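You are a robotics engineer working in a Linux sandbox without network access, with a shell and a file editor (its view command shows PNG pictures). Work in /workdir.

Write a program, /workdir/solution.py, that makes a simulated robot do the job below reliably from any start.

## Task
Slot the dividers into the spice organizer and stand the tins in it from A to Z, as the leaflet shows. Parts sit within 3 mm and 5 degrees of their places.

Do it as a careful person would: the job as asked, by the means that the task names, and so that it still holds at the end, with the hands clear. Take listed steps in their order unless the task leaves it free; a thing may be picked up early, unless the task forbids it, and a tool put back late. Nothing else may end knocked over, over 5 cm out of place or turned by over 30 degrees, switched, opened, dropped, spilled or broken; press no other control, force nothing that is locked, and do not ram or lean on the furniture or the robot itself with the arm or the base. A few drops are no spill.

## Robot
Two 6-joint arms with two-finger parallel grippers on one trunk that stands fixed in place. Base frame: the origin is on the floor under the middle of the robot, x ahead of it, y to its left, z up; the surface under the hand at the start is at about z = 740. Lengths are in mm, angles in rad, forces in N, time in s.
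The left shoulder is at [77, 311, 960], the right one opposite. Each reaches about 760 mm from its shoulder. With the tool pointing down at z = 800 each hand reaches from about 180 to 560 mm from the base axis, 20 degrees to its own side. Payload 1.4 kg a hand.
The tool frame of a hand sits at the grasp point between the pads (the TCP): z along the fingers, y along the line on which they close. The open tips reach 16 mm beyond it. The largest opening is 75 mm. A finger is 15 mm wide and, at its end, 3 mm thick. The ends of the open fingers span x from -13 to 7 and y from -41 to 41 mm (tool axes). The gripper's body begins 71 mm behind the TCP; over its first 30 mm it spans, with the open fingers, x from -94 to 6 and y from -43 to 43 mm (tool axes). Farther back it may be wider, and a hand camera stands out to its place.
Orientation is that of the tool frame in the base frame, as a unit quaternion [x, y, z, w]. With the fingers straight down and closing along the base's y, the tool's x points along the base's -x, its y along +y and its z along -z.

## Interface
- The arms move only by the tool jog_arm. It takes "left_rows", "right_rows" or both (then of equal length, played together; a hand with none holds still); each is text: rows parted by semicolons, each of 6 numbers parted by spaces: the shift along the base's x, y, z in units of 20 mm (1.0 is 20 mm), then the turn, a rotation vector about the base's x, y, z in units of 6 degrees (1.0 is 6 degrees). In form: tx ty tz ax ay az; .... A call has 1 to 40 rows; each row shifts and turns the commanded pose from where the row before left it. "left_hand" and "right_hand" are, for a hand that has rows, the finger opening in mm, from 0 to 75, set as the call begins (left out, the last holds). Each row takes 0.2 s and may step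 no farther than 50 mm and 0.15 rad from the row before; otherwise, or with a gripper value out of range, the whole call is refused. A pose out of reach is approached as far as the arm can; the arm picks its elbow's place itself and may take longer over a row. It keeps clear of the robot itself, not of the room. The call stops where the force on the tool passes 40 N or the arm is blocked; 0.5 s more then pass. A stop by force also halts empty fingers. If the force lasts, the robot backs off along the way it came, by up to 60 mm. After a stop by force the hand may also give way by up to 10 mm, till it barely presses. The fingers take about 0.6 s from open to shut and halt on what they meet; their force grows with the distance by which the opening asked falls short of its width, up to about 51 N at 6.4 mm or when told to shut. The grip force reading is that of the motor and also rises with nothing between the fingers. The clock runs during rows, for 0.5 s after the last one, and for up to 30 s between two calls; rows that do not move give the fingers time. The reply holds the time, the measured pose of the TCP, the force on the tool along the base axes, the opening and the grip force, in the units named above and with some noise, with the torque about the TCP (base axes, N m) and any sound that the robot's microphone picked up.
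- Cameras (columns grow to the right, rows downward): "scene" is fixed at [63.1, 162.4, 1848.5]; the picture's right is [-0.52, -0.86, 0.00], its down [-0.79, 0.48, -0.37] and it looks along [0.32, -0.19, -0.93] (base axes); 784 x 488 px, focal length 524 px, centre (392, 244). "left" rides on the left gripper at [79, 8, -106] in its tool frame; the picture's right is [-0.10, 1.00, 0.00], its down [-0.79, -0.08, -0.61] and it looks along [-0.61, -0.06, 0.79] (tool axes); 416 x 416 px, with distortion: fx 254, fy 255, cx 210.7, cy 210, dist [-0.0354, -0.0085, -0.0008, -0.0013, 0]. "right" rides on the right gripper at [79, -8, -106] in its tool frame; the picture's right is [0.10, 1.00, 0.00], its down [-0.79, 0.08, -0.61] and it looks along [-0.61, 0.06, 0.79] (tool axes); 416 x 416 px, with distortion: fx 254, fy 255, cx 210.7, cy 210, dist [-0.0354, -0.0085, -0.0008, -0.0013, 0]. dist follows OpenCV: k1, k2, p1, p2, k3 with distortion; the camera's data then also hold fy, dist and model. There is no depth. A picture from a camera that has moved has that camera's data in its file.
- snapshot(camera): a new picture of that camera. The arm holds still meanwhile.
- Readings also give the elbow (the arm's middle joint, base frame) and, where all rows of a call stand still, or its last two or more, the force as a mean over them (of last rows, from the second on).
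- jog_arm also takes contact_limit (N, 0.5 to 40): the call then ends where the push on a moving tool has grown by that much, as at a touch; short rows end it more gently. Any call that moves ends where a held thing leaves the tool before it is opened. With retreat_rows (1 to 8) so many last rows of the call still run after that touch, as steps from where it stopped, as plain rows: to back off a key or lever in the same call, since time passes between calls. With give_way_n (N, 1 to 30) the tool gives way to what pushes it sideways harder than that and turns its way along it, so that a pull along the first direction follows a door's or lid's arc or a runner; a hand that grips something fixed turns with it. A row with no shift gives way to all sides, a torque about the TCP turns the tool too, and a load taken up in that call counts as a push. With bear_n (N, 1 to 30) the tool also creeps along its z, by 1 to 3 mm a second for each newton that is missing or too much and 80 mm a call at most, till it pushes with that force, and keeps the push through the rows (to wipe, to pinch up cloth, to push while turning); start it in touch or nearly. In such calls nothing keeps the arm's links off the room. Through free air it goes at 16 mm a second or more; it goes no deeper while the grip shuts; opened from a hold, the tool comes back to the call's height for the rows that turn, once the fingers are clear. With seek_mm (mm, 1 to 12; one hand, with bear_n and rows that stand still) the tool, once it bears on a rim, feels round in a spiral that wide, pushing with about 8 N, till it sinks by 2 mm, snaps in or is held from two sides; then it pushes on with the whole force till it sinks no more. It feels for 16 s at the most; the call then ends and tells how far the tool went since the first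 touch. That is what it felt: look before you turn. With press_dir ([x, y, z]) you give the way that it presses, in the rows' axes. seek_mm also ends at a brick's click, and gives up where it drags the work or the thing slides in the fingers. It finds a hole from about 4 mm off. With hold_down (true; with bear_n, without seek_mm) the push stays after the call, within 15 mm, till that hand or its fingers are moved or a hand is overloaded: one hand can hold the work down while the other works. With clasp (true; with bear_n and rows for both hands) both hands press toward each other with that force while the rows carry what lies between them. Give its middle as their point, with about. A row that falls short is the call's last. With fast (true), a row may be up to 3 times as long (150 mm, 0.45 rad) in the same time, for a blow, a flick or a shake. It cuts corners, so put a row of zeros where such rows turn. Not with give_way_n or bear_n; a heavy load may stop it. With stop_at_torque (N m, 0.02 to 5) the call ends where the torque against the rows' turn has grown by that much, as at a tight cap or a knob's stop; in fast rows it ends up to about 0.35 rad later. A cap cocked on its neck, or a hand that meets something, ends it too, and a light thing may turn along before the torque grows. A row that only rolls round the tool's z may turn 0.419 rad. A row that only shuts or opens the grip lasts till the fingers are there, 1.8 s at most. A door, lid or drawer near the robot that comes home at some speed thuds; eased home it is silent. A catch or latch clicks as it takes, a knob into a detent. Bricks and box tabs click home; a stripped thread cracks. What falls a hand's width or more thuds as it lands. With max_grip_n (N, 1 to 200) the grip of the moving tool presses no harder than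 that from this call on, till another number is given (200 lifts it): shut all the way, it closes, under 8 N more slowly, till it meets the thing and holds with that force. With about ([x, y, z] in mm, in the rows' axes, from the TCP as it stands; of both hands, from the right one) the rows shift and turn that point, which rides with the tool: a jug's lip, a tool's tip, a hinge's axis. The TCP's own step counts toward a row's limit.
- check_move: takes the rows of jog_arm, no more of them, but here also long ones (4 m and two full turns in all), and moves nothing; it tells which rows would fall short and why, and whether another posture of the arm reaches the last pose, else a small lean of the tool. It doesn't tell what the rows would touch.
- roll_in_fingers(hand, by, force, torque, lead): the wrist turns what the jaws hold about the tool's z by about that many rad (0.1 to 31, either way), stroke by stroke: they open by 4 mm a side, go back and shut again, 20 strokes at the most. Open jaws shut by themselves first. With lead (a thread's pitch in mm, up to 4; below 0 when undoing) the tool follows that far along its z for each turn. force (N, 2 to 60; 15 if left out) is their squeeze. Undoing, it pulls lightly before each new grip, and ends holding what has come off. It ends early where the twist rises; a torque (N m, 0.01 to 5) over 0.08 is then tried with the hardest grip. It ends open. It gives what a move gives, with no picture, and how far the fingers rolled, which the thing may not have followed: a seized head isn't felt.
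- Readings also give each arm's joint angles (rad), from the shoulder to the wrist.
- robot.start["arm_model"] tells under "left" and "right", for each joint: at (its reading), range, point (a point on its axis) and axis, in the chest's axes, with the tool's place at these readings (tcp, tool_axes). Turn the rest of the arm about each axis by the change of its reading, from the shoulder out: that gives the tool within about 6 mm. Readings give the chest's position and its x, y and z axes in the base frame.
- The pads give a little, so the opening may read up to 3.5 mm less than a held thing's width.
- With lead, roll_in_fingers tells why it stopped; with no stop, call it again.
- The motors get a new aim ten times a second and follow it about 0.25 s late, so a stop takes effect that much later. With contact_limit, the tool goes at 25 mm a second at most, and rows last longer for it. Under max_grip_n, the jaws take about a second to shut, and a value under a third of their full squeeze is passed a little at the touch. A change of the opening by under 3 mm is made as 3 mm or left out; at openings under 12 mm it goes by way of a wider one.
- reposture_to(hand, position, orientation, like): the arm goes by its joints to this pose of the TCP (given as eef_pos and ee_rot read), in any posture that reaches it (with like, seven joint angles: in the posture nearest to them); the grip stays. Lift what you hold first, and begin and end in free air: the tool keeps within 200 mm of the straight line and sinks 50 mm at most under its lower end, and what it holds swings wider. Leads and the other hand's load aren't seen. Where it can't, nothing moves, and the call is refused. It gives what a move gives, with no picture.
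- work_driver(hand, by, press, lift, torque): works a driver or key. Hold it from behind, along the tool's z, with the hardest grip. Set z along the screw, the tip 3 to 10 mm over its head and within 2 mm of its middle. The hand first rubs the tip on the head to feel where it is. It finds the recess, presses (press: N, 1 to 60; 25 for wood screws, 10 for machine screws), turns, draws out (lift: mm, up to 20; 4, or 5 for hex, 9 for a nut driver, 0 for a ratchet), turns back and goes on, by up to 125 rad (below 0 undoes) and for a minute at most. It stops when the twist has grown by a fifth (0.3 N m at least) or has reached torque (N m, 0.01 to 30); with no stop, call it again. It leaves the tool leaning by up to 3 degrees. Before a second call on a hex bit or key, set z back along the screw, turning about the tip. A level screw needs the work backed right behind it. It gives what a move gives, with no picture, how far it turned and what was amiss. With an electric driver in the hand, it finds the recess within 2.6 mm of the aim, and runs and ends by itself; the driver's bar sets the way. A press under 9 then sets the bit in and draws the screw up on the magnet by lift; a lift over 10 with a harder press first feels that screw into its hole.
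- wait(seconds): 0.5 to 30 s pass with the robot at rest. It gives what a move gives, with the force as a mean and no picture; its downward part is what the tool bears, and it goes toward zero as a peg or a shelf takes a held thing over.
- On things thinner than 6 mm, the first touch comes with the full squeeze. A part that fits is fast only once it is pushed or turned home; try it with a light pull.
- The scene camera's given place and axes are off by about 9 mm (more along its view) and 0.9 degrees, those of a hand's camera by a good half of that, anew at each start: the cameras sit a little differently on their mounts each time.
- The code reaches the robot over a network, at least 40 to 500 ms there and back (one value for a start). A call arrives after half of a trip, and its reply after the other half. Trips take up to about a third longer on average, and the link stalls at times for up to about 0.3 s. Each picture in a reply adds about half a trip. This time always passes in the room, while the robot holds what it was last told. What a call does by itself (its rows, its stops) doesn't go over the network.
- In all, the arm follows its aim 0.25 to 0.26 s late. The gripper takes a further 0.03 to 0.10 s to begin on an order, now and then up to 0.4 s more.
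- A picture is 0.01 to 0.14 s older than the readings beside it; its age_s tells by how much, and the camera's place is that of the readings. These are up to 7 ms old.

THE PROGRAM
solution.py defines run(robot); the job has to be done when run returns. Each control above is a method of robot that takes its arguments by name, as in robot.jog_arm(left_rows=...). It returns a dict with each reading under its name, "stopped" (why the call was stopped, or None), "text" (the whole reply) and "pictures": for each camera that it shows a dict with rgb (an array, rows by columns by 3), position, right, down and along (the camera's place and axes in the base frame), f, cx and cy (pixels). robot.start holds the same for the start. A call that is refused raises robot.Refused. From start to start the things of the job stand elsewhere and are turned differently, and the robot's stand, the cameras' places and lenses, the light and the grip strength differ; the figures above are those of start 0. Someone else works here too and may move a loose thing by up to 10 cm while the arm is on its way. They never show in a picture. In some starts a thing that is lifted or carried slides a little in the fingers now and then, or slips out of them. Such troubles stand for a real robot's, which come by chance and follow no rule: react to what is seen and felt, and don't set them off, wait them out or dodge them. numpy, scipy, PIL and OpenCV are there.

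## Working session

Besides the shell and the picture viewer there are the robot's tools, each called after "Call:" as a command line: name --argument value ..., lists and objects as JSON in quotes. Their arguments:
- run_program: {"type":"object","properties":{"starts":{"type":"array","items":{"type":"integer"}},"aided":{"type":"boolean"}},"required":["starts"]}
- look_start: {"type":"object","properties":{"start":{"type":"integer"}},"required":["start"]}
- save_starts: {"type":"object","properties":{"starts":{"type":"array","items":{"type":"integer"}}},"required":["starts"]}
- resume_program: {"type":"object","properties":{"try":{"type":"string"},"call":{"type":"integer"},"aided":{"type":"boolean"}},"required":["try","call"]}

Start 0 reads:
clock: 0.0
left_eef_pos: [263.2, 458.5, 968.4]
left_ee_rot: [-0.001, 1.0, 0.004, -0.001]
left_force: [0.2, 0.9, -0.8]
left_moment: [-0.01, 0.0, 0.04]
left_gripper_width: 75.0
left_finger_force: 0.0
left_joint angles: [-0.565, 0.082, 0.0, 1.787, 1.271, 1.578, -0.564]
left_elbow: [95.0, 322.0, 1223.1]
right_eef_pos: [258.6, -465.5, 969.3]
right_ee_rot: [0.002, 1.0, -0.004, 0.001]
right_force: [0.4, -1.2, -0.1]
right_moment: [-0.03, 0.0, 0.0]
right_gripper_width: 75.0
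right_finger_force: 0.0
right_joint angles: [-0.595, 0.077, 0.0, 1.789, 1.271, 1.578, -0.592]
right_elbow: [92.9, -323.0, 1222.9]
chest position: [0.0, 0.1, 960.0]
chest axes: [[1.0, 0.0, 0.0], [0.0, 1.0, 0.0], [0.0, 0.0, 1.0]]
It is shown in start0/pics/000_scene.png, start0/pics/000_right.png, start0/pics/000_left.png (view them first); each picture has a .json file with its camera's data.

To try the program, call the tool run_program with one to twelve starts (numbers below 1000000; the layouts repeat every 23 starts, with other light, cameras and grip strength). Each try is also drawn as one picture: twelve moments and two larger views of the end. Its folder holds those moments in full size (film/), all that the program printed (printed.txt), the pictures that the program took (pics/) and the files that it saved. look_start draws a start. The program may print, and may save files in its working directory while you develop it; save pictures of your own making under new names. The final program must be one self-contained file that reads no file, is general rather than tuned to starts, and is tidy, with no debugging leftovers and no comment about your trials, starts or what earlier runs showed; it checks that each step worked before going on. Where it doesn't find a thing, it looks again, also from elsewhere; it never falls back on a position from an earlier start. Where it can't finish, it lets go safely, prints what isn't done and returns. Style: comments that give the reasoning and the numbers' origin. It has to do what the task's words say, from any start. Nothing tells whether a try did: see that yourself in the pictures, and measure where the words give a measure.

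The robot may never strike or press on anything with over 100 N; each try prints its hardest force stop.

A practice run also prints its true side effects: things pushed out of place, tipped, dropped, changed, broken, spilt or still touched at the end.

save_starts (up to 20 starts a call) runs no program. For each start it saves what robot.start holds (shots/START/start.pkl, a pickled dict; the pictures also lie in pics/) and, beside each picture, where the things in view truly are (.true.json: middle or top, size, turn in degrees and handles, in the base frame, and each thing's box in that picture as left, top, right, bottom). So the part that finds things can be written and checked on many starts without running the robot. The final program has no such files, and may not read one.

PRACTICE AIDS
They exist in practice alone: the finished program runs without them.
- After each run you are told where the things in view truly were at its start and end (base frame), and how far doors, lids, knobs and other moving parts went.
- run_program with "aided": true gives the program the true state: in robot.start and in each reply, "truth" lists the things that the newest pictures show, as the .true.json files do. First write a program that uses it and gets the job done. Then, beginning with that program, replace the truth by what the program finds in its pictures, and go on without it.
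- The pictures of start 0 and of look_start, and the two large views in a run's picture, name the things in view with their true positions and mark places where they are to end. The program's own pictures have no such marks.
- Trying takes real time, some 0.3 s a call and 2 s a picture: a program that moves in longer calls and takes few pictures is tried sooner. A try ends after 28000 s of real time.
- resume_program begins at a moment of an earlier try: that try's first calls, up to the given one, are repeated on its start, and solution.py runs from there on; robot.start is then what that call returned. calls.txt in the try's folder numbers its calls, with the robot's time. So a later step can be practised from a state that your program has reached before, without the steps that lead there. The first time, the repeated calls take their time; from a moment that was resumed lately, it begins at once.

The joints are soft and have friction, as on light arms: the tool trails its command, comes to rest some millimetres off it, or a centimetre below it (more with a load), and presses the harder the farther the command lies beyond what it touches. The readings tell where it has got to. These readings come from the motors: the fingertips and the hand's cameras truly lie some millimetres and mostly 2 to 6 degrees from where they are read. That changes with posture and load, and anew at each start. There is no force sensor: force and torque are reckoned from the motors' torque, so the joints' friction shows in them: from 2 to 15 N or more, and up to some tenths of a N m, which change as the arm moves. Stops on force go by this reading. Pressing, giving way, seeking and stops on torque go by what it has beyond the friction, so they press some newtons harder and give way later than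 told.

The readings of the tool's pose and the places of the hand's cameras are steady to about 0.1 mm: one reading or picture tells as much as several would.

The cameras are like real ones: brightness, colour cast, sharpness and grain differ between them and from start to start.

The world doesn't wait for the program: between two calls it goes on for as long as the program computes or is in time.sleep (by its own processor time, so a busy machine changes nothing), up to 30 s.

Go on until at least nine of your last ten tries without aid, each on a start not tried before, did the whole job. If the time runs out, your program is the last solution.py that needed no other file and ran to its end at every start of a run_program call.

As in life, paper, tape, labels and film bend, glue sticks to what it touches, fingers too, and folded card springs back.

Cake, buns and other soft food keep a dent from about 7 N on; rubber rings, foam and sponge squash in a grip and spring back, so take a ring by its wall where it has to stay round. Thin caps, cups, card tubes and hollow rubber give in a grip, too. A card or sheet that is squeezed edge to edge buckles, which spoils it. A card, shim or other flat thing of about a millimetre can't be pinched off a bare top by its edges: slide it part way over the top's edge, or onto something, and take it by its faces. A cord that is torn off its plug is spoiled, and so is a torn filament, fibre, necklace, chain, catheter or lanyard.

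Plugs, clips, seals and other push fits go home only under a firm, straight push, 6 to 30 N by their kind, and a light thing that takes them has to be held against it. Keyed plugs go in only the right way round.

```bash
cd /workdir; ls -laR . | head -50; for f in start0/pics/*.json; do echo $f; cat $f; echo; done; nproc; free -g; python3 -c "import sys,cv2,scipy,numpy; print(sys.version,cv2.__version__,scipy.__version__,numpy.__version__)"
```

```text
.:
total 16
drwxr-xr-x  4 agent agent 4096 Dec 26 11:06 .
drwxr-xr-x 22 root  root  4096 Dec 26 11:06 ..
drwxr-xr-x  2 agent agent 4096 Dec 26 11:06 pics
drwxr-xr-x  3 agent agent 4096 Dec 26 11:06 start0

./pics:
total 8
drwxr-xr-x 2 agent agent 4096 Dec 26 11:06 .
drwxr-xr-x 4 agent agent 4096 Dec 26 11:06 ..

./start0:
total 12
drwxr-xr-x 3 agent agent 4096 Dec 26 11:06 .
drwxr-xr-x 4 agent agent 4096 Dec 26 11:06 ..
drwxr-xr-x 2 agent agent 4096 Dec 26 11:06 pics

./start0/pics:
total 1092
drwxr-xr-x 2 agent agent   4096 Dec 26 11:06 .
drwxr-xr-x 3 agent agent   4096 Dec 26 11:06 ..
-rw-r--r-- 1 agent agent    277 Jan  1  1970 000_left.json
-rw-r--r-- 1 agent agent 252118 Jan  1  1970 000_left.png
-rw-r--r-- 1 agent agent    279 Jan  1  1970 000_right.json
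-rw-r--r-- 1 agent agent 243819 Jan  1  1970 000_right.png
-rw-r--r-- 1 agent agent    195 Jan  1  1970 000_scene.json
-rw-r--r-- 1 agent agent 595795 Jan  1  1970 000_scene.png
start0/pics/000_left.json
{"position": [184.1, 464.8, 1075.8], "right": [0.0961, 0.9953, 0.0087], "down": [0.789, -0.0815, 0.6091], "along": [0.6069, -0.0516, -0.7931], "f": 254.0, "cx": 210.7, "cy": 210.0, "fy": 255.0, "dist": [-0.0354, -0.0085, -0.0008, -0.0013, 0], "model": "radial", "age_s": 0.048}
start0/pics/000_right.json
{"position": [178.2, -471.4, 1074.9], "right": [-0.0938, 0.9956, -0.0078], "down": [0.7866, 0.0789, 0.6124], "along": [0.6102, 0.0513, -0.7906], "f": 254.0, "cx": 210.7, "cy": 210.0, "fy": 255.0, "dist": [-0.0354, -0.0085, -0.0008, -0.0013, 0], "model": "radial", "age_s": 0.048}
start0/pics/000_scene.json
{"position": [63.1, 162.4, 1848.5], "right": [-0.5178, -0.8555, 0.0], "down": [-0.7941, 0.4807, -0.372], "along": [0.3183, -0.1927, -0.9282], "f": 523.8, "cx": 392.0, "cy": 244.0, "age_s": 0.044}
2
               total        used        free      shared  buff/cache   available
Mem:               3           0           3           0           0           3
Swap:              0           0           0
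3.13.15 (main, Aug  5 2026, 12:25:43) [GCC 15.3.0] 4.12.0 1.16.1 2.3.5
```

View /workdir/start0/pics/000_scene.png

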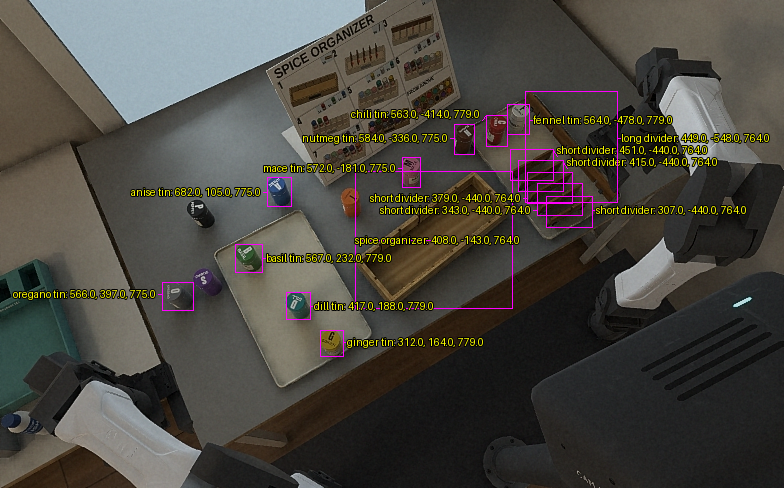

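View /workdir/start0/pics/000_right.png

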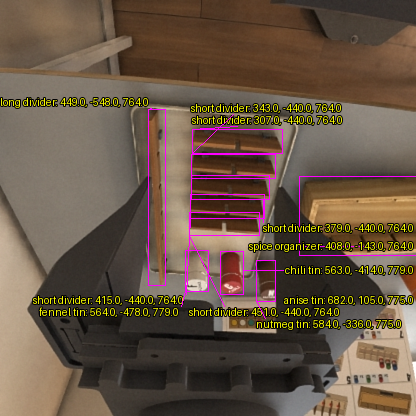

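View /workdir/start0/pics/000_left.png

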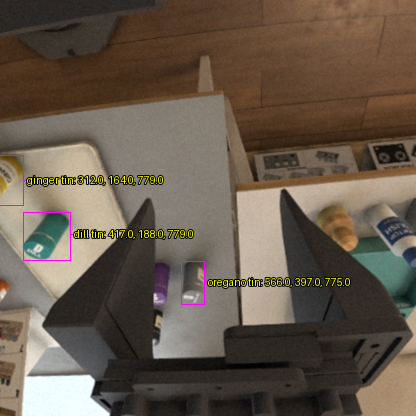

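Call:
save_starts --starts '[0,1,2,3,4,5,6,7,8,9,10,11,12,13,14,15,16,17,18,19]'

```text
shots/0: start.pkl, pics/000_scene.true.json, pics/000_right.true.json, pics/000_left.true.json
shots/1: start.pkl, pics/000_scene.true.json, pics/000_right.true.json, pics/000_left.true.json
shots/2: start.pkl, pics/000_scene.true.json, pics/000_right.true.json, pics/000_left.true.json
shots/3: start.pkl, pics/000_scene.true.json, pics/000_right.true.json, pics/000_left.true.json
shots/4: start.pkl, pics/000_scene.true.json, pics/000_right.true.json, pics/000_left.true.json
shots/5: start.pkl, pics/000_scene.true.json, pics/000_right.true.json, pics/000_left.true.json
shots/6: start.pkl, pics/000_scene.true.json, pics/000_right.true.json, pics/000_left.true.json
shots/7: start.pkl, pics/000_scene.true.json, pics/000_right.true.json, pics/000_left.true.json
shots/8: start.pkl, pics/000_scene.true.json, pics/000_right.true.json, pics/000_left.true.json
shots/9: start.pkl, pics/000_scene.true.json, pics/000_right.true.json, pics/000_left.true.json
shots/10: start.pkl, pics/000_scene.true.json, pics/000_right.true.json, pics/000_left.true.json
shots/11: start.pkl, pics/000_scene.true.json, pics/000_right.true.json, pics/000_left.true.json
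shots/12: start.pkl, pics/000_scene.true.json, pics/000_right.true.json, pics/000_left.true.json
shots/13: start.pkl, pics/000_scene.true.json, pics/000_right.true.json, pics/000_left.true.json
shots/14: start.pkl, pics/000_scene.true.json, pics/000_right.true.json, pics/000_left.true.json
shots/15: start.pkl, pics/000_scene.true.json, pics/000_right.true.json, pics/000_left.true.json
shots/16: start.pkl, pics/000_scene.true.json, pics/000_right.true.json, pics/000_left.true.json
shots/17: start.pkl, pics/000_scene.true.json, pics/000_right.true.json, pics/000_left.true.json
shots/18: start.pkl, pics/000_scene.true.json, pics/000_right.true.json, pics/000_left.true.json
shots/19: start.pkl, pics/000_scene.true.json, pics/000_right.true.json, pics/000_left.true.json
```

Call:
save_starts --starts '[20,21,22,23,24,25,26,27,28,29,30,31,32,33,34,35,36,37,38,39]'

```text
shots/20: start.pkl, pics/000_scene.true.json, pics/000_right.true.json, pics/000_left.true.json
shots/21: start.pkl, pics/000_scene.true.json, pics/000_right.true.json, pics/000_left.true.json
shots/22: start.pkl, pics/000_scene.true.json, pics/000_right.true.json, pics/000_left.true.json
shots/23: start.pkl, pics/000_scene.true.json, pics/000_right.true.json, pics/000_left.true.json
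shots/24: start.pkl, pics/000_scene.true.json, pics/000_right.true.json, pics/000_left.true.json
shots/25: start.pkl, pics/000_scene.true.json, pics/000_right.true.json, pics/000_left.true.json
shots/26: start.pkl, pics/000_scene.true.json, pics/000_right.true.json, pics/000_left.true.json
shots/27: start.pkl, pics/000_scene.true.json, pics/000_right.true.json, pics/000_left.true.json
shots/28: start.pkl, pics/000_scene.true.json, pics/000_right.true.json, pics/000_left.true.json
shots/29: start.pkl, pics/000_scene.true.json, pics/000_right.true.json, pics/000_left.true.json
shots/30: start.pkl, pics/000_scene.true.json, pics/000_right.true.json, pics/000_left.true.json
shots/31: start.pkl, pics/000_scene.true.json, pics/000_right.true.json, pics/000_left.true.json
shots/32: start.pkl, pics/000_scene.true.json, pics/000_right.true.json, pics/000_left.true.json
shots/33: start.pkl, pics/000_scene.true.json, pics/000_right.true.json, pics/000_left.true.json
shots/34: start.pkl, pics/000_scene.true.json, pics/000_right.true.json, pics/000_left.true.json
shots/35: start.pkl, pics/000_scene.true.json, pics/000_right.true.json, pics/000_left.true.json
shots/36: start.pkl, pics/000_scene.true.json, pics/000_right.true.json, pics/000_left.true.json
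shots/37: start.pkl, pics/000_scene.true.json, pics/000_right.true.json, pics/000_left.true.json
shots/38: start.pkl, pics/000_scene.true.json, pics/000_right.true.json, pics/000_left.true.json
shots/39: start.pkl, pics/000_scene.true.json, pics/000_right.true.json, pics/000_left.true.json
```

```bash
cd /workdir; ls -la shots/0 shots/0/pics; cat shots/0/pics/000_scene.true.json; echo; python3 -c "
import pickle
s=pickle.load(open('shots/0/start.pkl','rb'))
for k,v in s.items():
    if k=='pictures':
        for c,p in v.items(): print(c,{a:(b if a!='rgb' else b.shape) for a,b in p.items()})
    else: print(k,repr(v))
"
```

```text
shots/0:
total 2152
drwxr-xr-x  3 agent agent    4096 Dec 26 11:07 .
drwxr-xr-x 42 agent agent    4096 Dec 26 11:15 ..
drwxr-xr-x  2 agent agent    4096 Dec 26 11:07 pics
-rw-r--r--  1 agent agent 2190981 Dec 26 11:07 start.pkl

shots/0/pics:
total 1120
drwxr-xr-x 2 agent agent   4096 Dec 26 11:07 .
drwxr-xr-x 3 agent agent   4096 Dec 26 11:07 ..
-rw-r--r-- 1 agent agent    277 Jan  1  1970 000_left.json
-rw-r--r-- 1 agent agent 264427 Jan  1  1970 000_left.png
-rw-r--r-- 1 agent agent   2378 Jan  1  1970 000_left.true.json
-rw-r--r-- 1 agent agent    279 Jan  1  1970 000_right.json
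-rw-r--r-- 1 agent agent 239534 Jan  1  1970 000_right.png
-rw-r--r-- 1 agent agent   2613 Jan  1  1970 000_right.true.json
-rw-r--r-- 1 agent agent    195 Jan  1  1970 000_scene.json
-rw-r--r-- 1 agent agent 604318 Jan  1  1970 000_scene.png
-rw-r--r-- 1 agent agent   2757 Jan  1  1970 000_scene.true.json
{"time_s": 0.0, "things": [{"name": "spice organizer", "centre": [408.0, -143.0, 764.0], "size": [344.0, 124.0, 49.0], "yaw": 99.0, "tilt": 0, "foot_top_z": [740.0, 789.0], "box": [355, 171, 512, 308]}, {"name": "short divider", "centre": [307.0, -440.0, 764.0], "size": [113.0, 5.0, 40.0], "yaw": -90.0, "tilt": 0, "foot_top_z": [744.0, 784.0], "box": [546, 196, 592, 227]}, {"name": "short divider", "centre": [343.0, -440.0, 764.0], "size": [113.0, 5.0, 40.0], "yaw": -90.0, "tilt": 0, "foot_top_z": [744.0, 784.0], "box": [537, 183, 582, 215]}, {"name": "short divider", "centre": [379.0, -440.0, 764.0], "size": [113.0, 5.0, 40.0], "yaw": -90.0, "tilt": 0, "foot_top_z": [744.0, 784.0], "box": [527, 172, 572, 203]}, {"name": "short divider", "centre": [415.0, -440.0, 764.0], "size": [113.0, 5.0, 40.0], "yaw": -90.0, "tilt": 0, "foot_top_z": [744.0, 784.0], "box": [518, 160, 563, 191]}, {"name": "short divider", "centre": [451.0, -440.0, 764.0], "size": [113.0, 5.0, 40.0], "yaw": -90.0, "tilt": 0, "foot_top_z": [744.0, 784.0], "box": [510, 149, 553, 180]}, {"name": "long divider", "centre": [449.0, -548.0, 764.0], "size": [333.0, 5.0, 40.0], "yaw": 0.0, "tilt": 0, "foot_top_z": [744.0, 784.0], "box": [525, 91, 617, 202]}, {"name": "anise tin", "centre": [682.0, 105.0, 775.0], "size": [40.0, 40.0, 70.0], "yaw": 100.0, "tilt": 0, "foot_top_z": [740.0, 810.0], "box": [267, 177, 291, 206]}, {"name": "basil tin", "centre": [567.0, 232.0, 779.0], "size": [40.0, 40.0, 70.0], "yaw":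 -173.0, "tilt": 0, "foot_top_z": [744.0, 814.0], "box": [235, 244, 262, 272]}, {"name": "chili tin", "centre": [563.0, -414.0, 779.0], "size": [40.0, 40.0, 70.0], "yaw": 144.0, "tilt": 0, "foot_top_z": [744.0, 814.0], "box": [486, 115, 507, 146]}, {"name": "dill tin", "centre": [417.0, 188.0, 779.0], "size": [40.0, 40.0, 70.0], "yaw": 39.0, "tilt": 0, "foot_top_z": [744.0, 814.0], "box": [286, 292, 310, 319]}, {"name": "fennel tin", "centre": [564.0, -478.0, 779.0], "size": [40.0, 40.0, 70.0], "yaw": -171.0, "tilt": 0, "foot_top_z": [744.0, 814.0], "box": [507, 104, 529, 134]}, {"name": "ginger tin", "centre": [312.0, 164.0, 779.0], "size": [40.0, 40.0, 70.0], "yaw": -142.0, "tilt": 0, "foot_top_z": [744.0, 814.0], "box": [320, 330, 343, 356]}, {"name": "mace tin", "centre": [572.0, -181.0, 775.0], "size": [40.0, 40.0, 70.0], "yaw": -56.0, "tilt": 0, "foot_top_z": [740.0, 810.0], "box": [402, 157, 420, 187]}, {"name": "nutmeg tin", "centre": [584.0, -336.0, 775.0], "size": [40.0, 40.0, 70.0], "yaw": 97.0, "tilt": 0, "foot_top_z": [740.0, 810.0], "box": [454, 124, 474, 154]}, {"name": "oregano tin", "centre": [566.0, 397.0, 775.0], "size": [40.0, 40.0, 70.0], "yaw": 159.0, "tilt": 0, "foot_top_z": [740.0, 810.0], "box": [162, 282, 193, 310]}]}
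stopped None
text 'clock: 0.0\nleft_eef_pos: [263.2, 458.5, 968.4]\nleft_ee_rot: [-0.001, 1.0, 0.004, -0.001]\nleft_force: [0.2, 0.9, -0.8]\nleft_moment: [-0.01, 0.0, 0.04]\nleft_gripper_width: 75.0\nleft_finger_force: 0.0\nleft_joint angles: [-0.565, 0.082, 0.0, 1.787, 1.271, 1.578, -0.564]\nleft_elbow: [95.0, 322.0, 1223.1]\nright_eef_pos: [258.6, -465.5, 969.3]\nright_ee_rot: [0.002, 1.0, -0.004, 0.001]\nright_force: [0.4, -1.2, -0.1]\nright_moment: [-0.03, 0.0, 0.0]\nright_gripper_width: 75.0\nright_finger_force: 0.0\nright_joint angles: [-0.595, 0.077, 0.0, 1.789, 1.271, 1.578, -0.592]\nright_elbow: [92.9, -323.0, 1222.9]\nchest position: [0.0, 0.1, 960.0]\nchest axes: [[1.0, 0.0, 0.0], [0.0, 1.0, 0.0], [0.0, 0.0, 1.0]]'
clock 0.0
left_eef_pos [263.2, 458.5, 968.4]
left_ee_rot [-0.001, 1.0, 0.004, -0.001]
left_force [0.2, 0.9, -0.8]
left_moment [-0.01, 0.0, 0.04]
left_gripper_width 75.0
left_finger_force 0.0
left_joint angles [-0.565, 0.082, 0.0, 1.787, 1.271, 1.578, -0.564]
left_elbow [95.0, 322.0, 1223.1]
right_eef_pos [258.6, -465.5, 969.3]
right_ee_rot [0.002, 1.0, -0.004, 0.001]
right_force [0.4, -1.2, -0.1]
right_moment [-0.03, 0.0, 0.0]
right_gripper_width 75.0
right_finger_force 0.0
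right_joint angles [-0.595, 0.077, 0.0, 1.789, 1.271, 1.578, -0.592]
right_elbow [92.9, -323.0, 1222.9]
chest position [0.0, 0.1, 960.0]
chest axes [[1.0, 0.0, 0.0], [0.0, 1.0, 0.0], [0.0, 0.0, 1.0]]
scene {'position': array([  63.1,  162.4, 1848.5]), 'right': array([-0.5178, -0.8555,  0.    ]), 'down': array([-0.7941,  0.4807, -0.372 ]), 'along': array([ 0.3183, -0.1927, -0.9282]), 'f': 523.8, 'cx': 392.0, 'cy': 244.0, 'age_s': 0.044, 'rgb': (488, 784, 3)}
right {'position': array([ 178.2, -471.4, 1074.9]), 'right': array([-0.0938,  0.9956, -0.0078]), 'down': array([0.7866, 0.0789, 0.6124]), 'along': array([ 0.6102,  0.0513, -0.7906]), 'f': 254.0, 'cx': 210.7, 'cy': 210.0, 'fy': 255.0, 'dist': array([-0.0354, -0.0085, -0.0008, -0.0013,  0.    ]), 'model': 'radial', 'age_s': 0.048, 'rgb': (416, 416, 3)}
left {'position': array([ 184.1,  464.8, 1075.8]), 'right': array([0.0961, 0.9953, 0.0087]), 'down': array([ 0.789 , -0.0815,  0.6091]), 'along': array([ 0.6069, -0.0516, -0.7931]), 'f': 254.0, 'cx': 210.7, 'cy': 210.0, 'fy': 255.0, 'dist': array([-0.0354, -0.0085, -0.0008, -0.0013,  0.    ]), 'model': 'radial', 'age_s': 0.048, 'rgb': (416, 416, 3)}
arm_model {'left': {'at': [-0.56566, 0.08133, 0.0, 1.78704, 1.27112, 1.57848, -0.56374], 'range': [[-2.58309, 3.01942], [-1.53589, 2.05949], [0.0, 0.0], [0.03491, 3.05433], [-1.53589, 1.53589], [0.03491, 3.10669], [-2.05949, 2.05949]], 'point': [[60.0, 300.0, -40.9], [76.9, 310.7, 0.0], [76.9, 310.7, 0.0], [95.0, 322.2, 263.1], [307.6, 457.2, 248.7], [341.1, 478.5, 174.8], [307.6, 457.6, 139.4]], 'axis': [[0.0, 0.0, -1.0], [-0.536, 0.8442, 0.0], [0.0, 0.0, 0.0], [-0.536, 0.8442, 0.0], [-0.536, 0.8442, 0.0], [0.8442, 0.536, 0.0021], [0.0023, -0.0076, 1.0]], 'slides': [False, False, False, False, False, False, False], 'tcp': [263.3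, 458.5, 8.5], 'tool_axes': [[-1.0, -0.002, 0.0023], [-0.002, 1.0, 0.0076], [-0.0023, 0.0076, -1.0]]}, 'right': {'at': [-0.59516, 0.07662, 0.0, 1.78861, 1.27008, 1.57743, -0.59202], 'range': [[-2.58309, 3.01942], [-1.53589, 2.05949], [0.0, 0.0], [0.03491, 3.05433], [-1.53589, 1.53589], [0.03491, 3.10669], [-2.05949, 2.05949]], 'point': [[60.0, -300.0, -40.9], [76.6, -311.2, 0.0], [76.6, -311.2, 0.0], [93.3, -322.5, 263.2], [301.9, -463.7, 249.5], [335.0, -486.1, 175.8], [302.3, -464.3, 140.2]], 'axis': [[0.0, 0.0, 1.0], [0.5606, 0.8281, 0.0], [0.0, 0.0, 0.0], [0.5606, 0.8281, 0.0], [0.5606, 0.8281, 0.0], [-0.8281, 0.5606, -0.0063], [0.0015, -0.009, -1.0]], 'slides': [False, False, False, False, False, False, False], 'tcp': [258.5, -465.4, 9.2], 'tool_axes': [[-1.0, 0.003, -0.0015], [0.003, 1.0, -0.009], [0.0015, -0.009, -1.0]]}}
```

View /workdir/shots/0/pics/000_scene.png

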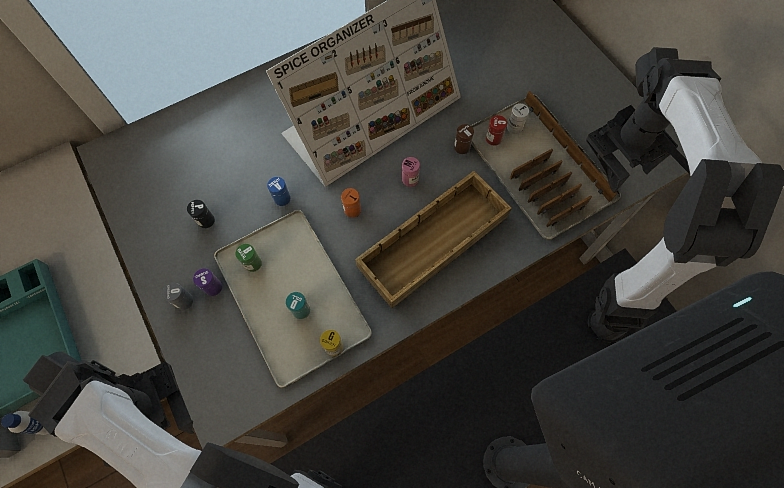

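```bash
cd /workdir; mkdir -p v; python3 -c "
import cv2,numpy as np
im=cv2.imread('shots/0/pics/000_scene.png')
c=im[0:200,255:475]
cv2.imwrite('v/a.png',cv2.resize(c,None,fx=5,fy=5,interpolation=cv2.INTER_CUBIC))
for k in range(4):
    ims=[cv2.imread(f'shots/{i}/pics/000_scene.png') for i in range(6*k,6*k+6)]
    for j,i in enumerate(ims): cv2.putText(i,str(6*k+j),(5,25),0,0.9,(0,255,255),2)
    cv2.imwrite(f'v/m{k}.png',np.vstack([np.hstack(ims[2*r:2*r+2]) for r in range(3)]))
"
```

```text
(no output)
```

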